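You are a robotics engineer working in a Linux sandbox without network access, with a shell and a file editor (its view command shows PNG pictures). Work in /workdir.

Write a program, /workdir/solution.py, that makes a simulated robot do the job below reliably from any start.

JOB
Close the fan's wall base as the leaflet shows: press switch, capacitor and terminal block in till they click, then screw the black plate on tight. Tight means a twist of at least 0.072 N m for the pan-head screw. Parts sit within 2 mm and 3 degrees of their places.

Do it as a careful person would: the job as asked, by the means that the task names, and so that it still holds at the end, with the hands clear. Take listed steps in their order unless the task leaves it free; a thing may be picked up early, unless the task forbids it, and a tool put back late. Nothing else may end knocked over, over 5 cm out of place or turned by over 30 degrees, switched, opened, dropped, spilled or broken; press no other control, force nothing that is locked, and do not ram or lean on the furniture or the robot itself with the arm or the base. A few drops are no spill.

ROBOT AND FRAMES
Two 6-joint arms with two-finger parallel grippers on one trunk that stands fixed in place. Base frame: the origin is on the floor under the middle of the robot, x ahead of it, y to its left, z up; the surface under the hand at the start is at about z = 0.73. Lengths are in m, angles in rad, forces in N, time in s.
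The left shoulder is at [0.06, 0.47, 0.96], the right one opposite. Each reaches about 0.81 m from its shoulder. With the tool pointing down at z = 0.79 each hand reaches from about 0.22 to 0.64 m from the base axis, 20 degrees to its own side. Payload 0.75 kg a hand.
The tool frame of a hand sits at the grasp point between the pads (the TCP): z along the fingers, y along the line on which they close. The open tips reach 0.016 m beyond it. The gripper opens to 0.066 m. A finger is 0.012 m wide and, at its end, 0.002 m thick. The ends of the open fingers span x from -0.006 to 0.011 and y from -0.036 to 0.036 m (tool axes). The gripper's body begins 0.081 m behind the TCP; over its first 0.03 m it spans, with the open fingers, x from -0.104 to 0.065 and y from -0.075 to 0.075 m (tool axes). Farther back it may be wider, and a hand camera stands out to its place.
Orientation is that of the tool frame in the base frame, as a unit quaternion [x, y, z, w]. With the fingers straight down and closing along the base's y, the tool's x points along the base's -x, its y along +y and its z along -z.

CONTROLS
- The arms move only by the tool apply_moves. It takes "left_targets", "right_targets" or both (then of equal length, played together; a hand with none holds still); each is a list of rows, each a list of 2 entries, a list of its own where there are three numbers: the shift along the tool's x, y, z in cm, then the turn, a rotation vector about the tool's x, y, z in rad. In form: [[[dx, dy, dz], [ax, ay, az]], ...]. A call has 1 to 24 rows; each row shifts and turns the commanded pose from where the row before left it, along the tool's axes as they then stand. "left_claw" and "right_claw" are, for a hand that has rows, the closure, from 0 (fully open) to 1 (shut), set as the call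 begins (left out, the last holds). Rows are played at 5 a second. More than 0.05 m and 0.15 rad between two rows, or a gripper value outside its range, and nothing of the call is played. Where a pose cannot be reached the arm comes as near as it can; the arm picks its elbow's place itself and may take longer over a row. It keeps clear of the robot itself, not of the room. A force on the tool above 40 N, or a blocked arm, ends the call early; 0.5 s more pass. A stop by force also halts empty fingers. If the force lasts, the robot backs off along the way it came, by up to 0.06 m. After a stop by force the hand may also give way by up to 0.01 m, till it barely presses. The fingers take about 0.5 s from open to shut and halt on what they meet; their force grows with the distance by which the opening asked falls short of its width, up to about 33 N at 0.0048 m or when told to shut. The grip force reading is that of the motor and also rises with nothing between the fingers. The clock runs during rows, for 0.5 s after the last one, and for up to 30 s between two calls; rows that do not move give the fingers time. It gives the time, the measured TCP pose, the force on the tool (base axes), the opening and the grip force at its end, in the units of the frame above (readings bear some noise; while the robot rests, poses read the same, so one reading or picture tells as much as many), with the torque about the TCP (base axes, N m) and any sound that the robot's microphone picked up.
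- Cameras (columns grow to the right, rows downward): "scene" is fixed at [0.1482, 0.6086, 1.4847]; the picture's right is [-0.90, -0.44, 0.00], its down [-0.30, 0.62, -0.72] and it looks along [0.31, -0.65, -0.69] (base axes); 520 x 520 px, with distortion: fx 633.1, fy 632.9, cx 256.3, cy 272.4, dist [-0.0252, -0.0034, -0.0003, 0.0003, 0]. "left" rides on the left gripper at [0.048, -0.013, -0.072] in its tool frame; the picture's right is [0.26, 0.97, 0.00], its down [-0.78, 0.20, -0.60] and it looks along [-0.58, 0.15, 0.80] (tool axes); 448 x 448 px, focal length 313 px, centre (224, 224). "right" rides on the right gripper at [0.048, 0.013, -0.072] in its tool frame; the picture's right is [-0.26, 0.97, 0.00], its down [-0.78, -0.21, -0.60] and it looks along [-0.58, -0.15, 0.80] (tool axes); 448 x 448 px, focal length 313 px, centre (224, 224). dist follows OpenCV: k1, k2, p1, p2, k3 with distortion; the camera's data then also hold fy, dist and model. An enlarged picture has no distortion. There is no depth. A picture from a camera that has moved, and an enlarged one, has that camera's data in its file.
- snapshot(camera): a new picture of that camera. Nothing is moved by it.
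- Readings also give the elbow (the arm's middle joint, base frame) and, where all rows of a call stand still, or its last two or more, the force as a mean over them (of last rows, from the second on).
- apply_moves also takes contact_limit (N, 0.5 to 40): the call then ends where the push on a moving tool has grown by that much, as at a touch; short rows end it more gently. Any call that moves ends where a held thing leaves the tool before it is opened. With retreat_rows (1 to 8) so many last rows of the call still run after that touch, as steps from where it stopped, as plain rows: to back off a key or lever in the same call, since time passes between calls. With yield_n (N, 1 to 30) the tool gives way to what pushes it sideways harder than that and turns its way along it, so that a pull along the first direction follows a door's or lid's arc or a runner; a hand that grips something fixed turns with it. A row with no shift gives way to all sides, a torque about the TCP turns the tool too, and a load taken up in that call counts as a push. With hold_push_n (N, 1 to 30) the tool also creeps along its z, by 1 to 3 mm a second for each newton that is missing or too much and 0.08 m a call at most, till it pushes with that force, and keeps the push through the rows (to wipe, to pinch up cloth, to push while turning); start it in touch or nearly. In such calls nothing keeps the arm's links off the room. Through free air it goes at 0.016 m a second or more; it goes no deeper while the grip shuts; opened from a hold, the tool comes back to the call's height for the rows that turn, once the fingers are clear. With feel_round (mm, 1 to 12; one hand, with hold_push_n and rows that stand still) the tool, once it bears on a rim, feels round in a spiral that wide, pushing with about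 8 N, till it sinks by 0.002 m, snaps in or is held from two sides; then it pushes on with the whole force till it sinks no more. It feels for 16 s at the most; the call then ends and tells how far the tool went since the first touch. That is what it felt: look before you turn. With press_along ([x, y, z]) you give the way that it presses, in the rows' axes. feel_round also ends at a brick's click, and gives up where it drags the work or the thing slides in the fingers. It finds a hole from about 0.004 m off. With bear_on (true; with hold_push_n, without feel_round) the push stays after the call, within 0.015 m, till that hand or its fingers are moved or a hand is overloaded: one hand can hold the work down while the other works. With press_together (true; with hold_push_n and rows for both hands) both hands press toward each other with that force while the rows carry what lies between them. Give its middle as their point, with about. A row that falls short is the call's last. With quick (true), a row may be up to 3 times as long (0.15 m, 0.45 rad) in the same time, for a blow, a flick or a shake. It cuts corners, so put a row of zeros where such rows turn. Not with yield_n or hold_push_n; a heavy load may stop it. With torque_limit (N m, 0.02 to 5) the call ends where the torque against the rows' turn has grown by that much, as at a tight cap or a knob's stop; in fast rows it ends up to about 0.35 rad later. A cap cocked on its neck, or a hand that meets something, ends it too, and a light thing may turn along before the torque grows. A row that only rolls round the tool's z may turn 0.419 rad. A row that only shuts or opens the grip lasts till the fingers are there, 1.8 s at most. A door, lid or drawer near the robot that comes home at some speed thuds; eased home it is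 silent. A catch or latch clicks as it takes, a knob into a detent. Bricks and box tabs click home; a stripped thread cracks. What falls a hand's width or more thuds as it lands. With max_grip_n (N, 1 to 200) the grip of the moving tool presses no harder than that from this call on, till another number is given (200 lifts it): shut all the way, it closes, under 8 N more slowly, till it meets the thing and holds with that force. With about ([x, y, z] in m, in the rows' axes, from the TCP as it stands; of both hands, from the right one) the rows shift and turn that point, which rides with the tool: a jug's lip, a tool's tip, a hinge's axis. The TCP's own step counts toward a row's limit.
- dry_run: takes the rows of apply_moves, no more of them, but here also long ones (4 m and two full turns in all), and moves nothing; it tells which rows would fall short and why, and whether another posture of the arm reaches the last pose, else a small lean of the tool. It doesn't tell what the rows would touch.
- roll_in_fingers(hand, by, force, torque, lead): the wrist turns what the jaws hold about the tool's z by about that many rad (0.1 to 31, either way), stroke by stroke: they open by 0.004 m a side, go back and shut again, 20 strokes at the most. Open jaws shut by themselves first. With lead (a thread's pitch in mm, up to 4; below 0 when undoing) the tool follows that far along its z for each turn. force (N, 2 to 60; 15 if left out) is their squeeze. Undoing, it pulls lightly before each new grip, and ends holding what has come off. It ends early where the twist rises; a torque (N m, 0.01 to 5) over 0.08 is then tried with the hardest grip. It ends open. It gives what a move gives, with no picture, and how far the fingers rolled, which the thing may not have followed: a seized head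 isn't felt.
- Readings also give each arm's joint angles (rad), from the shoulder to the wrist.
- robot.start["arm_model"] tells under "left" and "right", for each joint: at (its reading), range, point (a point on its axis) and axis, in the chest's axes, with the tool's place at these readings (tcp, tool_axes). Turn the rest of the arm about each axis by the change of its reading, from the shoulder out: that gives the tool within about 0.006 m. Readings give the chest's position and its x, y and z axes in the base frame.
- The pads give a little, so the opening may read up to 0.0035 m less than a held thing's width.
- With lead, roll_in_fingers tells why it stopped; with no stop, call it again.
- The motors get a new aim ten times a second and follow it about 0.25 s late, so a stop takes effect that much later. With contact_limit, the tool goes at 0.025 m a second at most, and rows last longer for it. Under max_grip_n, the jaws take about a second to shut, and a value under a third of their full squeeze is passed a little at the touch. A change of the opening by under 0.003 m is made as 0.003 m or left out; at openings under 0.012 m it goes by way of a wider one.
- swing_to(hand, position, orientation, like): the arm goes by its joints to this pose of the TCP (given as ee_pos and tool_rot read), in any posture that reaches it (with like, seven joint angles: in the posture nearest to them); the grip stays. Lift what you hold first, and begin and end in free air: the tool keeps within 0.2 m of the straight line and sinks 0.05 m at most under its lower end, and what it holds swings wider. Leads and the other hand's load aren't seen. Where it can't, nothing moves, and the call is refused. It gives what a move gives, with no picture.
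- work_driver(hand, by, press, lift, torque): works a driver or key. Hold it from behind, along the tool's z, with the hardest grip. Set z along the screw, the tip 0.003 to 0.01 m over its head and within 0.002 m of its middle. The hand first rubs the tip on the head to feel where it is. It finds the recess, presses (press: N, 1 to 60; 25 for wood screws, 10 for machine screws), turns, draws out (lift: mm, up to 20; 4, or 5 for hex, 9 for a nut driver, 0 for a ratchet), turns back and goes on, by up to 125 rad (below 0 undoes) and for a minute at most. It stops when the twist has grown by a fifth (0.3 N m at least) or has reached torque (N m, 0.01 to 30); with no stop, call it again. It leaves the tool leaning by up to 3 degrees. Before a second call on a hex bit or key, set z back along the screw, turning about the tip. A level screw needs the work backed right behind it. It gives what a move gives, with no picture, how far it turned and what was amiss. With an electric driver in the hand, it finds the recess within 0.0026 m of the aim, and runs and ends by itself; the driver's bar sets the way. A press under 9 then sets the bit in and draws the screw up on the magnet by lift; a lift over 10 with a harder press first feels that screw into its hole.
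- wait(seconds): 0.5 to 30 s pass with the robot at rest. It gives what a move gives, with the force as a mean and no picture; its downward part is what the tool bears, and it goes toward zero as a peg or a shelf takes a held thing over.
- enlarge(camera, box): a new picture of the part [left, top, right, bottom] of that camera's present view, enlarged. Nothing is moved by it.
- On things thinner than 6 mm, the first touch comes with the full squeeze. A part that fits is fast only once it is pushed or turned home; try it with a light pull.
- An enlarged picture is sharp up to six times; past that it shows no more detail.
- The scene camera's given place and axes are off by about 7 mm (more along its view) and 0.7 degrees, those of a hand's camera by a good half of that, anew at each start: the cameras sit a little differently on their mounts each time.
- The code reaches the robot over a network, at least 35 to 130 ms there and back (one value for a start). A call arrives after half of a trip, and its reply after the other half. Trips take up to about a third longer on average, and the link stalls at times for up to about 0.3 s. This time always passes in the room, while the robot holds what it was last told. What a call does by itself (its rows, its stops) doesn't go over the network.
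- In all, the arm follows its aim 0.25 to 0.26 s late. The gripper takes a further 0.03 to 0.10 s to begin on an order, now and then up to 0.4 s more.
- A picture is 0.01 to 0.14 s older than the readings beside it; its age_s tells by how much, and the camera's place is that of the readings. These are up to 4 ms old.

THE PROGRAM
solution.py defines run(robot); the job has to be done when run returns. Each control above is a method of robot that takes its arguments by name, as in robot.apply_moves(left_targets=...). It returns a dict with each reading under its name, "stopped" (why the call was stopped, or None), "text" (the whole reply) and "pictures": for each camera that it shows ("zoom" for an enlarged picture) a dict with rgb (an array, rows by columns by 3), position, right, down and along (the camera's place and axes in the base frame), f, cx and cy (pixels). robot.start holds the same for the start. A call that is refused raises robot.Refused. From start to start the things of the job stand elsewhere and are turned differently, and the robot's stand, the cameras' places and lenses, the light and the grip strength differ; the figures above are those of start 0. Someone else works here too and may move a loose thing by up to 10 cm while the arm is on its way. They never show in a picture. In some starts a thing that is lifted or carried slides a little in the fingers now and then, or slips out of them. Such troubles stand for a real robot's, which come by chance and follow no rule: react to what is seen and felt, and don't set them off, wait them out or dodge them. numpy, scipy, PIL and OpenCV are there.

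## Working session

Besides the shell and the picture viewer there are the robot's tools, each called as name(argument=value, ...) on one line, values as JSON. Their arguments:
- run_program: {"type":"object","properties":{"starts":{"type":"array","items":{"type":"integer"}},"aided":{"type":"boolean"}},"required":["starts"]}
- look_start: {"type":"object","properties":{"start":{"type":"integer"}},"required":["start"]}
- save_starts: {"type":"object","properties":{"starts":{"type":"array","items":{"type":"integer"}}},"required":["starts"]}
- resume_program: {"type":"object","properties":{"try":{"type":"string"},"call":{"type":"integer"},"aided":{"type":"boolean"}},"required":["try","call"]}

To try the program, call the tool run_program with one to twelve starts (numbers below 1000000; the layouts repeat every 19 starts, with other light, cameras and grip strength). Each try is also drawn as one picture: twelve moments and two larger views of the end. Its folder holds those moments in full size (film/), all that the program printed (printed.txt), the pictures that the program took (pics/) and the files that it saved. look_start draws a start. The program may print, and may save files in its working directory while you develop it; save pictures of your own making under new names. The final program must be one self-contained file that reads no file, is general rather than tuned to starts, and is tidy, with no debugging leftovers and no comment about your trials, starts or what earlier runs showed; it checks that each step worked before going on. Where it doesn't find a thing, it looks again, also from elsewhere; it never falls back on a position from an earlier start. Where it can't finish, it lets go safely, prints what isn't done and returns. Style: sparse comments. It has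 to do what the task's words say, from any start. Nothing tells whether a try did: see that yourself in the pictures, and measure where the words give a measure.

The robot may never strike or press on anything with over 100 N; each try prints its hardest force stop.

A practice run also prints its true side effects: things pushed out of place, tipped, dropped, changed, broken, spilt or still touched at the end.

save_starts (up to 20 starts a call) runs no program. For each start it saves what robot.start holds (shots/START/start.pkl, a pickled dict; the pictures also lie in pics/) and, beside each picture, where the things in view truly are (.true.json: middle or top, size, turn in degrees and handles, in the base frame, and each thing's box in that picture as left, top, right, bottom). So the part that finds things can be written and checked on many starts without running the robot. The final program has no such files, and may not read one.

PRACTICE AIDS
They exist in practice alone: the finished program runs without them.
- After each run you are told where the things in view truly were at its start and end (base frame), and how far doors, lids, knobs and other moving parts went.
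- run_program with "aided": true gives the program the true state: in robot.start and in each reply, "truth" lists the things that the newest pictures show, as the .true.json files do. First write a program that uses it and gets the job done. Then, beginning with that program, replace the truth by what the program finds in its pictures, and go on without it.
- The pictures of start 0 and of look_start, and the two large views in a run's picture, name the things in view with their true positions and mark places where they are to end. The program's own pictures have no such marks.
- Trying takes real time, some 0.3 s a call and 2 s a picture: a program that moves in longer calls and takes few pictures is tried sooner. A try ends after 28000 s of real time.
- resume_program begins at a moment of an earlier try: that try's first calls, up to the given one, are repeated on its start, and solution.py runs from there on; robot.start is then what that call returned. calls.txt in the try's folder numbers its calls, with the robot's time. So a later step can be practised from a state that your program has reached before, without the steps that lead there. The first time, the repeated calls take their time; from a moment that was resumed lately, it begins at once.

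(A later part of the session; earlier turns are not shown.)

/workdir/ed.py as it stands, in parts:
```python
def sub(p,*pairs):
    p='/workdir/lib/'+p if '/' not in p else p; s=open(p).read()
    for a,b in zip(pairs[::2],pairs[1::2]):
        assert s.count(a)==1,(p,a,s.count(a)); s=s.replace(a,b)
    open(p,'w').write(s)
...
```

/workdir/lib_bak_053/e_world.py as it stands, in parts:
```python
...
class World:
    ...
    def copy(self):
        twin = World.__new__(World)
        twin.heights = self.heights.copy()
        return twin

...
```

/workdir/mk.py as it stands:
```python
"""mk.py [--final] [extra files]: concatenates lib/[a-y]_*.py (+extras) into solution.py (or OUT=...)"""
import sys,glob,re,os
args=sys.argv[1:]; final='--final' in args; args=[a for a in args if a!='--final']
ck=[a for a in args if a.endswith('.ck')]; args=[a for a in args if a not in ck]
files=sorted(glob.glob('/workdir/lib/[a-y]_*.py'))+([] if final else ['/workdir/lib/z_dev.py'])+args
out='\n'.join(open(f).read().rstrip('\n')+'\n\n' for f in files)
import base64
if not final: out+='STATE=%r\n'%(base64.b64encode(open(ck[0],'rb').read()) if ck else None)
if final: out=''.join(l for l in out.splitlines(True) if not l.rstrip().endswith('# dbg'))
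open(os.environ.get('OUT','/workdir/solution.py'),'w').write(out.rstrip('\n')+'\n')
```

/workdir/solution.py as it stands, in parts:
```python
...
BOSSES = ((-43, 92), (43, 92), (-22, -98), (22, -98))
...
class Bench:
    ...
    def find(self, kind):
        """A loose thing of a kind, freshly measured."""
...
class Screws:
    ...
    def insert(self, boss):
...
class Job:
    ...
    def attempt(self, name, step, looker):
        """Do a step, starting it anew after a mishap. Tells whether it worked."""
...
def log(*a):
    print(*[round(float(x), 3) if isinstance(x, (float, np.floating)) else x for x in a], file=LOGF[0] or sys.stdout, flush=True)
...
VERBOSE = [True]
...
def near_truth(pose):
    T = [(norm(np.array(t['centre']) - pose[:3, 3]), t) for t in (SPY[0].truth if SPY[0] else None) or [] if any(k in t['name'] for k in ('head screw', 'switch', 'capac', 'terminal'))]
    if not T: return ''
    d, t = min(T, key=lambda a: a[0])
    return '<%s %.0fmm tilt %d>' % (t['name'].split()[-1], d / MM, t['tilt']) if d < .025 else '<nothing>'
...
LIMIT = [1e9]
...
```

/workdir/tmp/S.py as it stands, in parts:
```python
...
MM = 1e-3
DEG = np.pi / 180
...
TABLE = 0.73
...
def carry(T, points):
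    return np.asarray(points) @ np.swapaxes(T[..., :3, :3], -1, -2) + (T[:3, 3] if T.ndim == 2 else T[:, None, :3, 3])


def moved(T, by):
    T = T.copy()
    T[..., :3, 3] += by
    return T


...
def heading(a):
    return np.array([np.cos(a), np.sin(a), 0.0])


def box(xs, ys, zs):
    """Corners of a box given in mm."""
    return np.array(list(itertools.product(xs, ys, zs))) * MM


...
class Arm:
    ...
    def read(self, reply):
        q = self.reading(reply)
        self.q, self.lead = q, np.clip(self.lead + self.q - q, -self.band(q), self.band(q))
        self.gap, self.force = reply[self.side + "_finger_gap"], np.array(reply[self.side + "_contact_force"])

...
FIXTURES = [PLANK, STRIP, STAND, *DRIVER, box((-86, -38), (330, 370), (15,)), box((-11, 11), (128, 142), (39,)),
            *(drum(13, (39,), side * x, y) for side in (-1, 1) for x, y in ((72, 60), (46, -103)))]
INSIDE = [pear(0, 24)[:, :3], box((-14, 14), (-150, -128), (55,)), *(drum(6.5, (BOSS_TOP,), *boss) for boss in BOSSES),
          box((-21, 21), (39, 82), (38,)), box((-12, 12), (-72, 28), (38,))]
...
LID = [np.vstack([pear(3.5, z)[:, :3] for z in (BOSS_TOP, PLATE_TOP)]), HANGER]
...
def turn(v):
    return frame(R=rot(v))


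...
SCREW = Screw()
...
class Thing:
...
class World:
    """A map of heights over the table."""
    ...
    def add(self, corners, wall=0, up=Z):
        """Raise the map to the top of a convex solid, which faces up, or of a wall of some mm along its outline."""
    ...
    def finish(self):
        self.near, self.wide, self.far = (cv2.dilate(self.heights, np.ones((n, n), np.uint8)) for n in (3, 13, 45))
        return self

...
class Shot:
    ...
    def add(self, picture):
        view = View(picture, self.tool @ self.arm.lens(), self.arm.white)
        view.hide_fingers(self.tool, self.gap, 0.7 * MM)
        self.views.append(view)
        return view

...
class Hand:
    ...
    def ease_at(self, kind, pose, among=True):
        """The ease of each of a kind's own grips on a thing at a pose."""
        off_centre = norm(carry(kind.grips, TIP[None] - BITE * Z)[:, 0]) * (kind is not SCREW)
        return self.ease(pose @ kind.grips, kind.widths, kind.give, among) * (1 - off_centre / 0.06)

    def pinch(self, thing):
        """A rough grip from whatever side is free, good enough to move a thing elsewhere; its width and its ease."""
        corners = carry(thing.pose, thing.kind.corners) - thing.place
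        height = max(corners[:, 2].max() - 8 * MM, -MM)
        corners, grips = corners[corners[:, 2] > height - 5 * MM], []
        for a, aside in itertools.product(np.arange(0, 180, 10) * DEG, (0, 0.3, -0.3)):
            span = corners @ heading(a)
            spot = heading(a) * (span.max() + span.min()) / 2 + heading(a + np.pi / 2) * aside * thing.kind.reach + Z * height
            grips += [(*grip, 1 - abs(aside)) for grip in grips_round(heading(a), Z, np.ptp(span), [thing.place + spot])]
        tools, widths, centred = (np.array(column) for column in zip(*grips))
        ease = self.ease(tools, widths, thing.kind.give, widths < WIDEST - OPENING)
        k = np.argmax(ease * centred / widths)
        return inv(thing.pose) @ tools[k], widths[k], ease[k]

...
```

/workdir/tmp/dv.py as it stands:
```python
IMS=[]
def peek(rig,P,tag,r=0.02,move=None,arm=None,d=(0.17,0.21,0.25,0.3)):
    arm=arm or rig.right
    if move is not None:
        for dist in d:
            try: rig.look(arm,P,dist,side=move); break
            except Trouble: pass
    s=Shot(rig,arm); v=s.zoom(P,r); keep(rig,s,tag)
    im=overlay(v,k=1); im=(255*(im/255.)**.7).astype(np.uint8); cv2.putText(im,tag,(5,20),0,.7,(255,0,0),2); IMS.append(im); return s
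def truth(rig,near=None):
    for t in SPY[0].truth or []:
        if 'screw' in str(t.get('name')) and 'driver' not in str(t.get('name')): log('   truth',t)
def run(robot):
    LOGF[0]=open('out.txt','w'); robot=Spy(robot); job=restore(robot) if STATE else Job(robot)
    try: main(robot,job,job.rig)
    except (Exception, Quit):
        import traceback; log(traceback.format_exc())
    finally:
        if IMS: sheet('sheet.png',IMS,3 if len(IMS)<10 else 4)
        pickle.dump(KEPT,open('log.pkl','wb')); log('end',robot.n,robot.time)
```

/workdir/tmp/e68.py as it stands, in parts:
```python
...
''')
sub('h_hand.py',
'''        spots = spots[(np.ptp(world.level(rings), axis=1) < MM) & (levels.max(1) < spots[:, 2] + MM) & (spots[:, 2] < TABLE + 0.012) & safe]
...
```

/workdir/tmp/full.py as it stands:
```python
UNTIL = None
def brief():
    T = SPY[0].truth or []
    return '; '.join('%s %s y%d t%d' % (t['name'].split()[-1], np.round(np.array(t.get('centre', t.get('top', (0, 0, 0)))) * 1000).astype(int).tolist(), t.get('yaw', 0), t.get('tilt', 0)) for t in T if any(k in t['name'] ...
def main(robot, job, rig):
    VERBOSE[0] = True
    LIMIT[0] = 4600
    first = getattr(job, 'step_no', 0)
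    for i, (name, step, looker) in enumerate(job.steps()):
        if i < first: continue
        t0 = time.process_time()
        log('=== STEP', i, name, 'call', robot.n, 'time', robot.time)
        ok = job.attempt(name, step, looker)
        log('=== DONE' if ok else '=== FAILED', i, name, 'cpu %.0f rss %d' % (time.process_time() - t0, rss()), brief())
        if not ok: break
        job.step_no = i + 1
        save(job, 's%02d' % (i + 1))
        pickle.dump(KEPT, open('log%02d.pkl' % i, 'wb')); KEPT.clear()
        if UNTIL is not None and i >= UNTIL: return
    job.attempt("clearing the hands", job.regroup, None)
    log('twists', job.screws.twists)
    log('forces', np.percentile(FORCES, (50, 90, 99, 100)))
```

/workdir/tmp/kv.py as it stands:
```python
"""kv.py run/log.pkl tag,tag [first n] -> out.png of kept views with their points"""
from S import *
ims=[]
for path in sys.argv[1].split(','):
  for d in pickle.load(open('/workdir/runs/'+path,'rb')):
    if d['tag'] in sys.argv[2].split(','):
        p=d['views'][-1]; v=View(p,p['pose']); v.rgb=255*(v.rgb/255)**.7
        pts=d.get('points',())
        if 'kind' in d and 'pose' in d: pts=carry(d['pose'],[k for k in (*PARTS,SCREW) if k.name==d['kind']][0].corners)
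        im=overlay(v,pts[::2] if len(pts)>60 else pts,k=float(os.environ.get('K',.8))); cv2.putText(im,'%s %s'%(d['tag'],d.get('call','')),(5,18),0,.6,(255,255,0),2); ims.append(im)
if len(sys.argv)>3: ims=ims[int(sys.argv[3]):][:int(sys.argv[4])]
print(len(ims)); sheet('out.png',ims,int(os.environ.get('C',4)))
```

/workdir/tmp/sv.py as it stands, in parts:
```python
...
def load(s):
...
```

```bash
cd /workdir; ls -d runs/06[0-8]_* | sed 's/_start.*//' | uniq -c; grep -a "TROUBLE" runs/06[0-8]_*/out.txt | sed 's/call.*//' | sed 's/.*out.txt:TROUBLE//' | sed 's/screw [0-9]/screw/' | sort | uniq -c | sort -rn | head -40; grep -ac "not where it was" runs/06[0-8]_*/out.txt runs/064*/printed.txt | grep -v ":0"
```

```text
     12 runs/060
      1 runs/061
      1 runs/062
      1 runs/063
     12 runs/064
      1 runs/065
      1 runs/066
     12 runs/067
     12 runs/068
      8  fastening screw : the screw cannot be gripped where it lies 
      4  fastening screw : a screw's head cannot be seen 
      3  fastening screw : the fingers did not close on the screw 
      2  pressing in the capacitor : the capacitor is not where it was 
      2  fastening screw : the screw is not where it was 
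      2  fastening screw : the housing is being dragged along 
      2  bringing the board near : a move was stopped: stopped in row 4 (right hand): the force on the tool passed its limit at 40 N (the readings are from after the stop); the commanded pose is now the measured one 
      1  pressing in the terminal block : the terminal block does not click home 
      1  pressing in the terminal block : a move was stopped: stopped in row 2 (left hand): the force on the tool passed its limit at 40 N (the readings are from after the stop); the commanded pose is now the measured one 
      1  pressing in the switch : the switch has shifted in the fingers 
      1  pressing in the capacitor : the capacitor has shifted in the fingers 
      1  laying the plate on : the plate does not go in between the rim 
      1  fastening screw : the screw does not go into its hole 
      1  fastening screw : the left hand is blocked 
      1  fastening screw : something kept the fingers off the plate 
      1  fastening screw : a move was stopped: stopped in row 16 (left hand): the held thing left the tool; the commanded pose is now the measured one 
      1  fastening screw : a move was stopped: out of reach 
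      1  bringing the board near : a move was stopped: stopped in row 3 (right hand): the force on the tool passed its limit at 40 N (the readings are from after the stop); the commanded pose is now the measured one 
runs/060_start31/out.txt:1
runs/060_start34/out.txt:1
runs/068_start109/out.txt:1
runs/068_start42/out.txt:1
runs/064_start107/printed.txt:1
```

```bash
cd /workdir; cat > tmp/t75.py <<'E'
import json,glob,numpy as np
for s in range(19):
    T={}
    for f in glob.glob(f'/workdir/shots/{s}/pics/*.true.json'):
        d=json.load(open(f)); d=d if isinstance(d,list) else d.get('things',d)
        for t in d:
            T[(t['name'],tuple(np.round(t.get('centre',t.get('top',(0,0,0))),3)))]=t
    H=[t for (n,_),t in T.items() if 'housing' in n][0]; h=np.array(H['centre'])
    print(s,'housing',(h*1000).round(), H['yaw'])
    for (n,c),t in T.items():
        if any(k in n for k in ('head screw','switch','capac','terminal','plate','housing','screwdriver')): continue
        print('    ',n,((np.array(c)-h*(1,1,0))*1000).round(),(np.array(t.get('size',0))*1000).round(),t.get('yaw'))
E
python tmp/t75.py
```

```text
0 housing [513. -54. 769.] -90.0
     cradle board [  0.  -4. 749.] [860. 190.  39.] -90.0
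     wall base leaflet [233. -29. 863.] [420. 193. 265.] -91.0
1 housing [463. -54. 769.] -90.0
     cradle board [  0.  -4. 749.] [860. 190.  39.] -90.0
     blue shorts [239. 387. 763.] 0 None
2 housing [ 513. -204.  769.] -90.0
     cradle board [  0.  -4. 749.] [860. 190.  39.] -90.0
     wall base leaflet [240. -58. 863.] [420. 193. 265.] -97.0
3 housing [ 463. -104.  769.] -90.0
     cradle board [  0.  -4. 749.] [860. 190.  39.] -90.0
     wall base leaflet [257. -19. 863.] [420. 193. 265.] -91.0
4 housing [ 463. -154.  769.] -90.0
     cradle board [  0.  -4. 749.] [860. 190.  39.] -90.0
     wall base leaflet [225.  12. 863.] [420. 193. 265.] -87.0
5 housing [ 513. -104.  769.] -90.0
     cradle board [  0.  -4. 749.] [860. 190.  39.] -90.0
     wall base leaflet [263. -43. 863.] [420. 193. 265.] -88.0
     blue shorts [239. 387. 763.] 0 None
6 housing [463. -54. 769.] -90.0
     cradle board [  0.  -4. 749.] [860. 190.  39.] -90.0
     wall base leaflet [244.  30. 863.] [420. 193. 265.] -84.0
7 housing [463. -54. 769.] -90.0
     cradle board [  0.  -4. 749.] [860. 190.  39.] -90.0
     blue shorts [239. 387. 763.] 0 None
     wall base leaflet [254.   9. 863.] [420. 193. 265.] -86.0
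8 housing [ 463. -104.  769.] -90.0
     cradle board [  0.  -4. 749.] [860. 190.  39.] -90.0
     blue shorts [239. 387. 763.] 0 None
9 housing [ 463. -104.  769.] -90.0
     cradle board [  0.  -4. 749.] [860. 190.  39.] -90.0
10 housing [463. -54. 769.] -90.0
     cradle board [  0.  -4. 749.] [860. 190.  39.] -90.0
     blue shorts [239. 387. 763.] 0 None
     wall base leaflet [241.  -6. 863.] [420. 193. 265.] -89.0
11 housing [513. -54. 769.] -90.0
     cradle board [  0.  -4. 749.] [860. 190.  39.] -90.0
12 housing [563. -54. 769.] -90.0
     cradle board [  0.  -4. 749.] [860. 190.  39.] -90.0
13 housing [ 463. -104.  769.] -90.0
     cradle board [  0.  -4. 749.] [860. 190.  39.] -90.0
     wall base leaflet [236.   3. 863.] [420. 193. 265.] -89.0
14 housing [ 463. -104.  769.] -90.0
     cradle board [  0.  -4. 749.] [860. 190.  39.] -90.0
     wall base leaflet [242. -60. 863.] [420. 193. 265.] -96.0
15 housing [ 463. -154.  769.] -90.0
     cradle board [  0.  -4. 749.] [860. 190.  39.] -90.0
     wall base leaflet [215.  31. 863.] [420. 193. 265.] -92.0
     blue shorts [239. 387. 763.] 0 None
16 housing [513. -54. 769.] -90.0
     cradle board [  0.  -4. 749.] [860. 190.  39.] -90.0
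17 housing [513. -54. 769.] -90.0
     cradle board [  0.  -4. 749.] [860. 190.  39.] -90.0
     wall base leaflet [233. -52. 863.] [420. 193. 265.] -95.0
18 housing [ 463. -154.  769.] -90.0
     cradle board [  0.  -4. 749.] [860. 190.  39.] -90.0
     wall base leaflet [226.   7. 863.] [420. 193. 265.] -90.0
```

```bash
cd /workdir; sed -n 518,545p runs/068_start109/out.txt | cut -c1-200; cd tmp; K=.75 C=4 python kv.py 068_start109/log.pkl survey
```

```text
=== STEP 9 fastening screw 3 call 1126 time 1865.5
locate screw [556.75  98.6  732.14] [0.68 0.69 0.25] share 0.69 likeness 1.26 sure inf <screw 11mm tilt 78>
grounded 2.674 -1.648
plan screw direct -1.00 chosen -0.20 here -1.00 last 0.99 lean 167 [0.48 0.28 0.74 1.36 0.   0.  ]
pinch
pregrasp [0. 0. 0.] share 0.00
TROUBLE fastening screw 3 : the screw is not where it was call 1141 
register left 0 unsure 4.9 share 0.84 odd 1.4
locate screw [553.9   88.43 730.81] [-0.22 -0.79 -0.56] share 0.07 likeness 0.11 sure inf <nothing>
register left 1 unsure 3.2 share 0.75 odd 0.3
notice screw [527.43 162.39 735.35] share 0.89 shown 1.00 likeness 1.22 <screw 12mm tilt 78>
notice screw [606.57  66.06 796.35] share 0.38 shown 1.00 likeness 0.04 <nothing>
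notice screw [639.62 198.7  777.35] share 0.50 shown 0.41 likeness 0.00 <nothing>
locate screw [527.24 168.43 733.26] [ 0.3  -0.93  0.21] share 0.69 likeness 1.32 sure inf <screw 12mm tilt 78>
grounded 0.167 -0.528
plan screw direct -1.00 chosen -0.20 here -1.00 last 0.99 lean 167 [0.48 0.28 0.74 1.36 0.   0.  ]
TROUBLE fastening screw 3 : the screw cannot be gripped where it lies call 1172 
register left 0 unsure 4.9 share 0.83 odd 1.1
locate screw [525.34 167.97 735.74] [ 0.36 -0.93  0.01] share 0.50 likeness 1.19 sure inf <screw 14mm tilt 78>
locate screw [525.26 168.09 735.87] [ 0.37 -0.93 -0.02] share 0.42 likeness 1.15 sure inf <screw 14mm tilt 78>
locate screw [525.36 168.28 734.87] [ 0.3  -0.93  0.22] share 0.44 likeness 1.24 sure inf <screw 14mm tilt 78>
grounded 0.717 -3.945
plan screw direct -0.15 chosen 0.48 here 1.00 last 0.99 lean 7 [0.48 0.28 0.74 1.36 0.   0.  ]
pregrasp [ 0.59  2.08 -0.67] share 0.80
settle 4 off 0.3
alight 0.6 [ 0.79 -0.41  0.1 ]
grip 0.0 of 9.0 [-2.63 -3.1   0.48]
TROUBLE fastening screw 3 : the fingers did not close on the screw call 1211 
1
```

View /workdir/tmp/out.png

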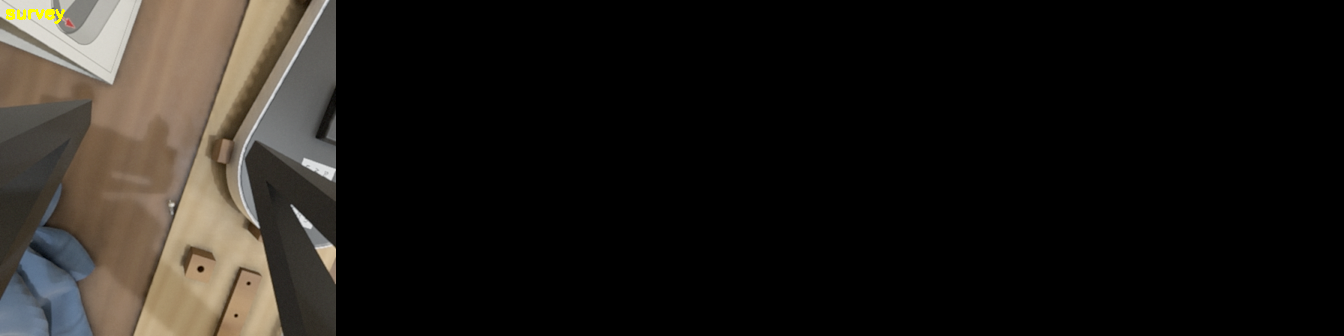

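```bash
cd /workdir; for s in 56 42 38 40; do echo "#### $s"; awk '/=== STEP 1 /,/=== DONE 1 /' runs/068_start$s/out.txt | grep -av "^register\|^settle\|^notice\|^hole\|^head" | cut -c1-260; done; cat lib/b_arm.py
```

```text
#### 56
=== STEP 1 bringing the board near call 49 time 97.8
plate spot [ 0.42 -0.43  0.68  0.   -0.01 -2.05] share 0.74
plate [  415.11  -431.32   682.54    -5.93    -6.16 -2044.36] share 0.86 label 1.00
off workplace [  60.79 -187.03    0.      0.      0.    -11.57]
drag 0.4 0.0
gap 0.002
  short [ 11.16  -3.85   2.52   8.27 -12.82 -21.7 ]
  then [  4.81  -3.32   2.54   6.57 -14.57 -29.55] [12.1  5.2 -6. ]
  short [-20.1   -2.3   -2.9  -26.85  38.51   4.6 ]
  [67 apply_moves t=128] stopped in row 3 (right hand): the force on the tool passed its limit at 40 N (the readings are from after the stop); the commanded pose is now the measured one
stop right [ 0.86  0.54  1.81 -0.02  0.81  2.28] [ 7.2  5.9 -0.8] [ 0.33 -0.17  0.78 -2.03 -2.39  0.06] apart 395 room 33
TROUBLE bringing the board near : a move was stopped: stopped in row 3 (right hand): the force on the tool passed its limit at 40 N (the readings are from after the stop); the commanded pose is now the measured one call 68 
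plate spot [ 0.33 -0.43  0.68  0.01 -0.01 -2.07] share 0.80
plate [  334.21  -432.22   682.76    -2.48    -3.93 -2070.15] share 0.90 label 1.00
off workplace [ -12.49 -188.45    0.      0.      0.    -25.33]
drag 0.4 0.0
gap 0.002
  short [ 10.    -1.91   1.89   9.49 -14.46 -14.67]
  then [  2.09  -3.25   2.31   7.34 -15.47 -15.09] [11.5  7.8 -5.1]
  short [-22.62  -0.23  -2.38 -22.45  34.74   8.61]
  then [-0.72  2.2  -0.73 -4.33 12.34  8.95] [-12.1  -8.4   8.1]
  short [ 19.93 -21.33  -0.62 -28.12  -2.61 -37.55]
  then [ 19.5  -18.91  -0.41 -33.46  -3.98 -43.78] [ -8.7 -27.7   6.5]
  then [ 17.92 -13.25   0.01 -29.46 -12.26 -46.75] [ -4.1 -21.9   4.9]
  then [ 18.11 -13.74   0.03 -32.01 -12.88 -56.62] [ -4.8 -26.7   5.5]
  then [  5.31  -2.58   0.51 -24.83 -18.91 -47.65] [ -0.5 -17.4   4.1]
off workplace [  4.34  -3.93   0.     0.     0.   -54.25]
=== DONE 1 bringing the board near cpu 5 rss 196 plate [353, -245, 748] y152 t0; block [439, 202, 756] y120 t90; capacitor [449, 330, 746] y-142 t90; block [577, 130, 738] y87 t90; screw [437, 263, 742] y0 t78; screw [441, 401, 742] y-2 t78; screw [565, 36, 73
#### 42
=== STEP 1 bringing the board near call 49 time 97.9
plate spot [ 0.45 -0.48  0.68  0.01  0.   -0.26] share 1.00
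plate [ 451.08 -480.25  684.92   -2.82   -6.44 -260.71] share 0.96 label 1.00
off workplace [  61.81 -184.87    0.      0.      0.      1.44]
drag 0.4 0.0
gap 0.002
  short [ 14.31  -4.84   1.13   6.41 -12.82 -25.36]
  then [  8.24  -4.59   1.     5.36 -12.98 -32.86] [12.6  5.8 -5.3]
  then [  2.06  -3.69   1.03   2.77 -12.19 -37.08] [12.6  5.2 -3.7]
  [67 apply_moves t=127] stopped in row 4 (right hand): the force on the tool passed its limit at 40 N (the readings are from after the stop); the commanded pose is now the measured one
stop right [ 0.86  0.53  1.83 -0.02  0.83  2.23] [-0.9 -1.2  0.9] [ 0.32 -0.17  0.78 -2.03 -2.38  0.08] apart 394 room 33
TROUBLE bringing the board near : a move was stopped: stopped in row 4 (right hand): the force on the tool passed its limit at 40 N (the readings are from after the stop); the commanded pose is now the measured one call 68 
plate spot [ 0.35 -0.48  0.68  0.01 -0.   -0.32] share 0.98
plate [ 346.7  -483.98  685.2    -6.69   -0.69 -317.79] share 0.78 label 1.00
off workplace [ -21.44 -188.41    0.      0.      0.    -56.45]
drag 0.4 0.0
gap 0.002
  short [  2.82   1.92   0.52   7.63  -4.21 -20.37]
  short [-22.75   3.08  -2.31 -17.76  35.59  11.83]
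  then [-2.43  2.99 -1.22 -3.85 16.   10.35] [-15.5  -8.9   8. ]
  short [ 17.83 -20.39  -2.18 -27.63  -1.21 -33.72]
  then [ 17.78 -15.48  -2.06 -26.43  -5.59 -39.84] [ -8.3 -26.4   6. ]
  then [ 17.72 -15.09  -2.12 -29.24  -8.9  -47.89] [ -4.2 -21.7   5.1]
  then [ 12.2   -6.87  -1.54 -22.22 -16.03 -46.74] [ -4.6 -23.4   3.7]
  then [ 12.43  -7.48  -1.43 -22.73 -18.51 -57.06] [13.9  5.2  5.8]
off workplace [ 10.52  -7.81   0.     0.     0.   -59.78]
=== DONE 1 bringing the board near cpu 5 rss 193 plate [385, -304, 748] y-108 t0; block [536, 22, 747] y-98 t90; capacitor [516, 349, 746] y-126 t90; block [438, 392, 747] y-169 t90; screw [365, 197, 742] y-72 t78; screw [285, 20, 733] y-101 t78; screw [523, 4
#### 38
=== STEP 1 bringing the board near call 52 time 110.0
plate spot [ 0.47 -0.31  0.68 -0.    0.   -1.64] share 0.78
plate [  470.33  -305.79   681.05    -3.58     4.26 -1635.09] share 0.71 label 1.00
off workplace [105.56 -84.88   0.     0.     0.     3.36]
drag 0.4 0.0
gap 0.002
  short [ 15.27  -7.63   1.96   4.64 -15.75 -23.42]
  then [ 15.47  -7.96   2.3    4.55 -20.69 -33.59] [13.9  7.4 -4.6]
  then [  7.02  -5.71   2.47   2.02 -20.87 -37.15] [12.6  5.  -4.2]
  then [  6.92  -5.85   2.69   1.27 -22.94 -44.2 ] [13.4  4.8 -3.7]
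  then [-10.53   3.86   2.41  -1.26 -16.85 -32.95] [ 7.1  2.  -2.5]
  short [-12.53   7.36  -0.14   4.25  13.67  11.86]
  then [-12.42   7.35  -0.71   1.64  21.11  16.11] [-15.3 -10.1   7.1]
  then [-12.62   7.8   -0.96   0.47  29.65  25.16] [-18.7 -11.4   9.3]
  then [-12.9    8.18  -1.39   0.66  35.62  34.16] [-19.4 -10.5   7.5]
  then [12.64 -2.33 -0.68  8.39 20.9  26.62] [-13.4  -8.5   4.7]
  short [ 20.97 -20.05   1.25 -18.55  -4.08 -27.59]
  then [ 21.42 -18.7    1.28 -25.79  -8.36 -35.64] [ -8.4 -28.2  10. ]
  then [ 14.05  -8.48   2.13 -16.25 -18.88 -32.39] [ -4.1 -21.    7.1]
  then [ 14.22  -8.94   2.14 -16.63 -19.05 -44.3 ] [ -5.3 -26.1   6.5]
  then [ 14.64  -9.32   2.52 -18.97 -25.03 -54.61] [12.8 -1.8  8.8]
off workplace [ 14.11  -7.17   0.     0.     0.   -13.91]
=== DONE 1 bringing the board near cpu 3 rss 200 plate [390, -228, 748] y176 t0; block [503, 204, 756] y-12 t90; capacitor [372, 192, 746] y-153 t90; block [503, 388, 747] y-137 t90; screw [453, 313, 742] y7 t78; screw [434, 402, 742] y177 t78; screw [284, 239
#### 40
=== STEP 1 bringing the board near call 48 time 99.8
plate spot [ 0.44 -0.45  0.69 -0.06 -0.08  1.48] share 0.73
plate [ 433.35 -446.4   683.27  -59.19  -54.77 1496.11] share 0.74 label 1.00
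off workplace [  99.47 -234.15    0.      0.      0.     -2.22]
drag 0.398 5.0
gap 0.002
  short [ 11.22  -4.41   3.27  11.22 -23.92 -14.07]
  then [  4.25  -3.16   2.74  10.86 -25.16 -21.19] [14.   3.4 -6.5]
  short [  3.26  -2.27   0.78   5.35  -8.46 -14.63]
  short [ 23.38 -21.49   1.21 -17.62  -9.5  -42.87]
  then [ 23.27 -21.62   1.16 -24.39 -10.   -50.18] [-10.1 -28.2   9.5]
  then [ 20.88 -15.31   1.7  -20.66 -19.24 -54.31] [ -3.9 -20.9   6.2]
  then [ 20.95 -15.74   1.73 -22.07 -19.26 -62.38] [ -1.5 -21.3   6.7]
  then [ 11.98  -5.53   2.4  -15.48 -25.78 -57.19] [  0.5 -17.4   4.5]
off workplace [ -1.8   -6.09   0.     0.     0.   -64.75]
=== DONE 1 bringing the board near cpu 3 rss 192 plate [323, -212, 749] y-7 t4; block [536, 236, 756] y16 t90; capacitor [501, 300, 751] y-94 t0; block [480, 383, 747] y-73 t90; screw [438, 389, 742] y-57 t78; screw [466, 277, 742] y63 t78; screw [489, 260, 74
# The arms

LOW = np.array([-3.054, -1.815, 0.42, -3.054, 0.25, -3.054])
HIGH = np.array([3.054, 1.2217, 3.1067, 3.054, 2.199, 3.054])
STIFFNESS = np.array([200, 360, 330, 105, 100, 25.0])
SAG = np.array([0, 2.8, 3.0, 9.5, 9.8, 18]) * 1e-3
STICTION = np.array([5.3, 7, 9, 2.5, 2.2, 4.5]) * 1e-3
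CREEP = np.array([0.04, 0.025, 0.06, 0.1, 0.06, 0.025])
UPPER_ARM, FOREARM, HAND = np.array([0.05955, 0, 0.3]), 0.3, 0.1997
MOUNTS = {"left": (0.0483, -0.0128, -0.0729, -0.5440, -0.4187, 1.2639),
          "right": (0.0483, 0.0128, -0.0726, -0.4487, -0.5825, 1.7595)}
WIDEST = 0.066
LIMB_POINTS = 9
TIP = np.array([3.7, 0, 15.4]) * MM
DOWN = np.diag([-1.0, 1, -1])


def leaning(toward, lean, roll=0.0):
    """Tool axes: pointing down, leaning toward a heading, rolled about the fingers."""
    return rot(Z * toward) @ rot(-Y * lean) @ DOWN @ rot(Z * roll)


class Arm:
    """Kinematics and servo model of one arm. Its joint vectors are the motors' readings."""

    def __init__(self, side, start):
        self.side = side
        self.sign = -1.0 if side == "left" else 1.0
        self.shoulder = np.array(start["chest position"]) + (0.06, -0.47 * self.sign, 0)
        self.mount = from_twist(np.array(MOUNTS[side]))
        self.errors = np.r_[np.zeros(13), 0.2 * self.sign, 0, -3.3 * self.sign, -0.8, 0, 0] * 1e-3
        self.white, self.f = np.ones(3, np.float32), start["pictures"][side]["f"]
        self.drift, self.lead = np.zeros(6), np.zeros(6)
        self.held, self.squeezing, self.lens_match = None, False, 0.0
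        self.q = self.reading(start)
        self.command = self.q.copy()
        self.read(start)

    def chain(self, q):
        """Joint axes, points on them and the tool's pose."""
        R, p = np.eye(3), self.shoulder
        axes, points = [], []
        links = (0 * Z, UPPER_ARM, FOREARM * Z, 0 * Z, 0 * Z, HAND * Z)
        for a, axis, link in zip(q, (self.sign * Z, Y, Y, self.sign * Z, Y, self.sign * Z), links):
            axes.append(R @ axis)
            points.append(p)
            R = R @ rot(axis * a)
            p = p + R @ link
        return np.array(axes), np.array(points), frame(p, R)

    def jacobian(self, q, point=(0, 0, 0)):
        axes, points, T = self.chain(q)
        return np.c_[np.cross(axes, carry(T, point) - points), axes].T

    def weight(self, q):
        """Gravity's torque on each joint."""
        axes, p, T = self.chain(q)
        mass = np.array([0, 0.79, 0.32, 0.41, 0.115, 0.6])
        centres = np.array([p[0], p[1] + 0.68 * (p[2] - p[1]), p[2] + 0.35 * (p[3] - p[2]), p[2] + 0.84 * (p[3] - p[2]),
                            p[3] + 0.047 * T[:3, 2], carry(T, (-0.022, 0, -0.09))])
        moment = np.cumsum((mass[:, None] * centres)[::-1], 0)[::-1] - np.cumsum(mass[::-1])[::-1, None] * p
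        return -9.81 * (moment[:, 1] * axes[:, 0] - moment[:, 0] * axes[:, 1])

    def solve(self, T):
        """True joint angles for one or many poses, NaN beyond reach."""
        R = T[..., :3, :3]
        w = T[..., :3, 3] - HAND * R[..., 2] - self.shoulder - self.errors[18] * Z
        a, b, crank = norm(UPPER_ARM), FOREARM, np.arctan2(UPPER_ARM[0], UPPER_ARM[2])
        cosine = ((w ** 2).sum(-1) - a * a - b * b) / (2 * a * b)
        bend = np.arccos(np.where(abs(cosine) <= 1, cosine, np.nan))
        pan = np.arctan2(w[..., 1], w[..., 0])
        rise = np.arctan2(norm(w[..., :2]), w[..., 2]) - np.arctan2(b * np.sin(bend), a + b * np.cos(bend))
        pitch = rise + bend
        along = np.stack([np.cos(pan) * np.sin(pitch), np.sin(pan) * np.sin(pitch), np.cos(pitch)], -1)
        across = np.stack([-np.sin(pan), np.cos(pan), 0 * pan], -1)
        M = np.stack([np.cross(across, along), across, along], -2) @ R
        return np.stack([self.sign * pan, rise - crank, bend + crank, self.sign * np.arctan2(M[..., 1, 2], M[..., 0, 2]),
                         np.arccos(np.clip(M[..., 2, 2], -1, 1)), self.sign * np.arctan2(M[..., 2, 1], -M[..., 2, 0])], -1)

    def slack(self, T):
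        """How far the poses lie from the nearest joint limit; negative beyond reach."""
        q = self.solve(T) - self.errors[:6]
        return np.nan_to_num(np.minimum(q - LOW, HIGH - q).min(-1), nan=-1.0)

    def joints(self, T):
        if self.slack(T) < 0:
            raise Trouble(f"a place is beyond the {self.side} arm's reach")
        q = self.solve(T)
        return q - self.errors[:6] - self.errors[6:12] * self.weight(q - self.errors[:6])

    def pose(self, q=None, errors=None):
        """Where the tool truly is at these readings."""
        q = self.q if q is None else q
        e = self.errors if errors is None else errors
        return moved(self.chain(q + e[:6] + e[6:12] * self.weight(q))[2], e[18] * Z)

    def limbs(self, q):
        """Points along the middle of the forearm and the wrist."""
        _, p, T = self.chain(q + self.errors[:6])
        return np.vstack([np.linspace(p[2], p[3], LIMB_POINTS - 2), p[3] + np.outer([0.04, 0.08], T[:3, 2])])

    def lens(self, errors=None):
        return moved(from_twist((self.errors if errors is None else errors)[12:18]) @ moved(self.mount, -TIP), TIP)

    def reading(self, reply):
        """The coarse joint readings, sharpened with the tool's reading."""
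        q = np.delete(reply[self.side + "_joint angles"], 2)
        T = self.chain(q)[2]
        turn = (Rotation.from_quat(reply[self.side + "_tool_rot"]) * Rotation.from_matrix(T[:3, :3].T)).as_rotvec()
        weights = np.repeat([8, 0.5], 3)
        miss = np.r_[reply[self.side + "_ee_pos"] - T[:3, 3], turn] * weights
        J = self.jacobian(q) * weights[:, None]
        return q + np.linalg.solve(J.T @ J + np.eye(6), J.T @ miss)

    def read(self, reply):
        q = self.reading(reply)
        self.q, self.lead = q, np.clip(self.lead + self.q - q, -self.band(q), self.band(q))
        self.gap, self.force = reply[self.side + "_finger_gap"], np.array(reply[self.side + "_contact_force"])

    def band(self, q):
        """How far a command leads each joint before friction lets it move."""
        return STICTION + np.array([0, 0.9e-3, 0, 0, 0, 0]) * abs(self.weight(q))

    def aim(self, q, way=0):
        """The command under which the joints come to rest at q, each arriving the given way."""
        return q - SAG * self.weight(q) + way * self.band(q) + self.drift

    def bearing(self, q, force, point):
        """The command under which a point of the tool, held up at q, bears on with about a force."""
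        give = self.jacobian(q, point)[:3].T @ force / STIFFNESS
        return self.aim(q, np.sign(give) * np.minimum(abs(give) / 0.002, 1)) + give

    def rows_to(self, command):
        """How many rows it takes to get to a command."""
        if np.array_equal(command[:5], self.command[:5]):
            return 1 + int(abs(command[5] - self.command[5]) / 0.4)
        step = twist(inv(self.chain(self.command)[2]) @ self.chain(command)[2])
        return 1 + int(max(norm(step[:3]) / 0.04, norm(step[3:]) / 0.12))

    def shift_for(self, step, point):
        """The plain shift of the command that carries a point of the tool by a small step."""
        slope, J, band = np.linalg.inv(self.jacobian(self.command))[:, :3], self.jacobian(self.q, point), self.band(self.q)
        best = step
        for pitch in (1.2, 0.4, 0.12):
            shifts = best + pitch * MM * np.array(list(itertools.product(range(-7, 8), repeat=3)))
            lead = self.lead + shifts @ slope.T
            going = (lead - (1 - CREEP) * np.clip(lead, -band, band)) @ J.T
            cost = norm(going[:, :3] - step) + 0.012 * norm(going[:, 3:]) + 0.03 * norm(shifts - step)
            best = shifts[cost.argmin()]
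        return best

    def learn(self, share):
        """After a free move: note how far the command has drifted from the servo model."""
        self.drift = np.clip(self.drift + share * (self.command - self.lead - self.aim(self.q)), -0.04, 0.04)
```

```bash
cd /workdir/tmp; cat > t76.py <<'E'
exec(open('t74.py').read().split("t=Thing")[0])
def chart(end,foot=150,heap=150):
    world=World(); home=b.home
    for z in range(20, 290, 20): world.add(carry(home, box((foot + 0.33 * (z - 20), 400), (-300, end), (z,))))
    for ys, (x, z) in itertools.product(((290, 540), (-560, -270)), ((0, 20), (15, 45), (35, 65))): world.add(carry(home, box((heap + x, 400), ys, (z,))))
    for c in FIXTURES: world.add(carry(rig.board,c))
    for c in INSIDE+LID: world.add(carry(rig.housing,c))
    world.ground=world.heights.copy(); rig.world=world.finish()
for x,y in ((653,95),(620,95),(653,140),(680,140),(620,60)):
    chart(min(240,y+93-20))
    out=[]
    for yaw in range(0,360,45):
        P=moved(turn(Z*yaw*DEG)@turn(X*78*DEG),np.array([x*MM,y*MM,TABLE+.0035]))
        t=Thing(SCREW,P); out.append((round(h.ease_at(SCREW,P).max(),2),round(h.pinch(t)[2],2)))
    print(x,y,[(float(a),float(c)) for a,c in out])
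E
python t76.py
```

```text
[[ 0.42  0.03 -0.07]
 [ 0.42  0.03 -0.06]] [ 0.45 -0.09  0.73] [array([556.,  98., 735.]), array([606., 251., 761.]), array([515., 159., 744.])]
653 95 [(-1.0, -1.0), (-1.0, -1.0), (-1.0, -1.0), (-1.0, -1.0), (-1.0, -1.0), (-0.95, -1.0), (-1.0, -1.0), (-1.0, -1.0)]
620 95 [(-1.0, 0.47), (0.46, 0.58), (-1.0, 0.61), (-1.0, 0.41), (-1.0, 0.41), (0.87, 0.59), (-1.0, 0.59), (-1.0, 0.41)]
653 140 [(-1.0, -1.0), (-1.0, -1.0), (-1.0, -1.0), (-1.0, -1.0), (-1.0, -1.0), (-1.0, -1.0), (-1.0, -1.0), (-1.0, -1.0)]
680 140 [(-1.0, -1.0), (-1.0, -1.0), (-1.0, -1.0), (-1.0, -1.0), (-1.0, -1.0), (-1.0, -1.0), (-1.0, -1.0), (-1.0, -1.0)]
620 60 [(-1.0, 0.21), (0.2, 0.2), (-1.0, 0.28), (-1.0, 0.2), (-1.0, 0.19), (0.6, 0.2), (-1.0, 0.2), (-1.0, 0.2)]
```

```bash
cd /workdir; cat > tmp/e74.py <<'E'
from ed import *
sub('h_hand.py','''        for a, aside in itertools.product(np.arange(0, 180, 10) * DEG, (0, 0.3, -0.3)):
            span = corners @ heading(a)
            spot = heading(a) * (span.max() + span.min()) / 2 + heading(a + np.pi / 2) * aside * thing.kind.reach + Z * height
''','''        for a, aside in itertools.product(np.arange(0, 180, 10) * DEG, (0, 0.3, -0.3, 0.6, -0.6)):
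            span, across = corners @ heading(a), corners @ heading(a + np.pi / 2)
            offset = np.clip(aside * thing.kind.reach, across.min() - MM, across.max() + MM)
            spot = heading(a) * (span.max() + span.min()) / 2 + heading(a + np.pi / 2) * offset + Z * height
''')
E
cat ed.py; cp -r lib lib_bak_069pre; PYTHONPATH=. python tmp/e74.py && OUT=tmp/S.py python mk.py && cd tmp && python t74.py | sed -n 3p
```

```text
def sub(p,*pairs):
    p='/workdir/lib/'+p if '/' not in p else p; s=open(p).read()
    for a,b in zip(pairs[::2],pairs[1::2]):
        assert s.count(a)==1,(p,a,s.count(a)); s=s.replace(a,b)
    open(p,'w').write(s)
def redef(p,name,text):
    """replace a def/class (by its header start) with text"""
    p='/workdir/lib/'+p if '/' not in p else p; L=open(p).read().split('\n'); i=[k for k,l in enumerate(L) if l.lstrip().startswith(name)]; assert len(i)==1,(name,i); i=i[0]
    ind=len(L[i])-len(L[i].lstrip()); j=i+1
    while j<len(L) and (not L[j].strip() or len(L[j])-len(L[j].lstrip())>ind): j+=1
    while not L[j-1].strip(): j-=1
    if not text.strip():
        while j<len(L) and not L[j].strip(): j+=1
        L[i:j]=[]
    else: L[i:j]=text.strip('\n').split('\n')
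    open(p,'w').write('\n'.join(L).rstrip('\n')+'\n')
[ 99.85 144.47   3.8 ] 95.69432518845622
```

```bash
cd /workdir; grep -n "0.6, -0.6" -A4 lib/h_hand.py; cd tmp; python t74.py | grep -a pinch
```

```text
43:        for a, aside in itertools.product(np.arange(0, 180, 10) * DEG, (0, 0.3, -0.3, 0.6, -0.6)):
44-            span, across = corners @ heading(a), corners @ heading(a + np.pi / 2)
45-            offset = np.clip(aside * thing.kind.reach, across.min() - MM, across.max() + MM)
46-            spot = heading(a) * (span.max() + span.min()) / 2 + heading(a + np.pi / 2) * offset + Z * height
47-            grips += [(*grip, 1 - abs(aside)) for grip in grips_round(heading(a), Z, np.ptp(span), [thing.place + spot])]
pinch (np.float64(0.016997185990088454), np.float64(0.8697071623959259))
```

```bash
cd /workdir; cat > tmp/x109.py <<'E'
def main(robot, job, rig):
    VERBOSE[0] = True
    LIMIT[0] = 3000
    boss = BOSSES[2]
    ok = job.attempt("inserting", lambda: job.screws.insert(boss), rig.left)
    log('=== RESULT', ok, brief())
    if ok:
        try:
            t = job.bench.find(SCREW); log('found', t.place * 1000, near_truth(t.pose))
        except Trouble as e: log('TROUBLE', e)
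        log('=== END', brief())
E
python mk.py tmp/dv.py tmp/full.py tmp/x109.py runs/068_start109/s09.ck && python chk.py solution.py | head; sed -n 1124,1128p runs/068_start109/calls.txt | cut -c1-150
```

```text
1124 1862.5 s apply_moves
1125 1863.7 s apply_moves
1126 1865.5 s apply_moves
1127 1871.3 s apply_moves
1128 1875.1 s apply_moves
```

resume_program(try="068_start109", call=1126, aided=true)

```text
start 109: the program ran to its end; ended at 2455 s after 441 calls; force stops 0; side effects: none; picture: runs/069_start109/film.png
truly, at the start (base frame, m): black hanger plate middle [0.463, -0.403, 0.748], turned -90.0 degrees; rotary switch block middle [0.522, 0.166, 0.756], turned 141.0 degrees; plug-in capacitor middle [0.572, 0.205, 0.741], turned -81.0 degrees; terminal block middle [0.476, 0.262, 0.747], turned 175.0 degrees; pan-head screw middle [0.554, 0.044, 0.742], turned 47.0 degrees; pan-head screw middle [0.569, 0.141, 0.733], turned 22.0 degrees; pan-head screw middle [0.567, 0.096, 0.733], turned -85.0 degrees; pan-head screw middle [0.532, 0.06, 0.742], turned 18.0 degrees; green screwdriver middle [0.401, 0.197, 0.754], turned -90.0 degrees; open base housing middle [0.463, -0.104, 0.769], turned -90.0 degrees; cradle board middle [0.463, -0.108, 0.749], turned -90.0 degrees
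truly, at the end (base frame, m): black hanger plate middle [0.427, 0.031, 0.796], turned -94.0 degrees; pan-head screw middle [0.398, -0.066, 0.792], turned -109.0 degrees; pan-head screw middle [0.476, 0.119, 0.787], turned 112.0 degrees; pan-head screw middle [0.664, 0.093, 0.733], turned 77.0 degrees; pan-head screw middle [0.39, 0.125, 0.787], turned 97.0 degrees; open base housing middle [0.426, 0.02, 0.769], turned -94.0 degrees; cradle board middle [0.427, 0.014, 0.749], turned -94.0 degrees; wall base leaflet middle [0.705, -0.164, 0.863], turned -96.0 degrees; yellow t-shirt middle [0.679, -0.503, 0.765], its own corners (two of the hem, then the upper outer ends) [[0.76, -0.508, 0.732], [0.684, -0.526, 0.731], [0.663, -0.405, 0.731], [0.74, -0.576, 0.733]], the middle of its top edge [0.587, -0.45, 0.732], 17% lying open; green screwdriver middle [0.386, 0.322, 0.754], turned -94.0 degrees
inserting: the screw is not where it was
```

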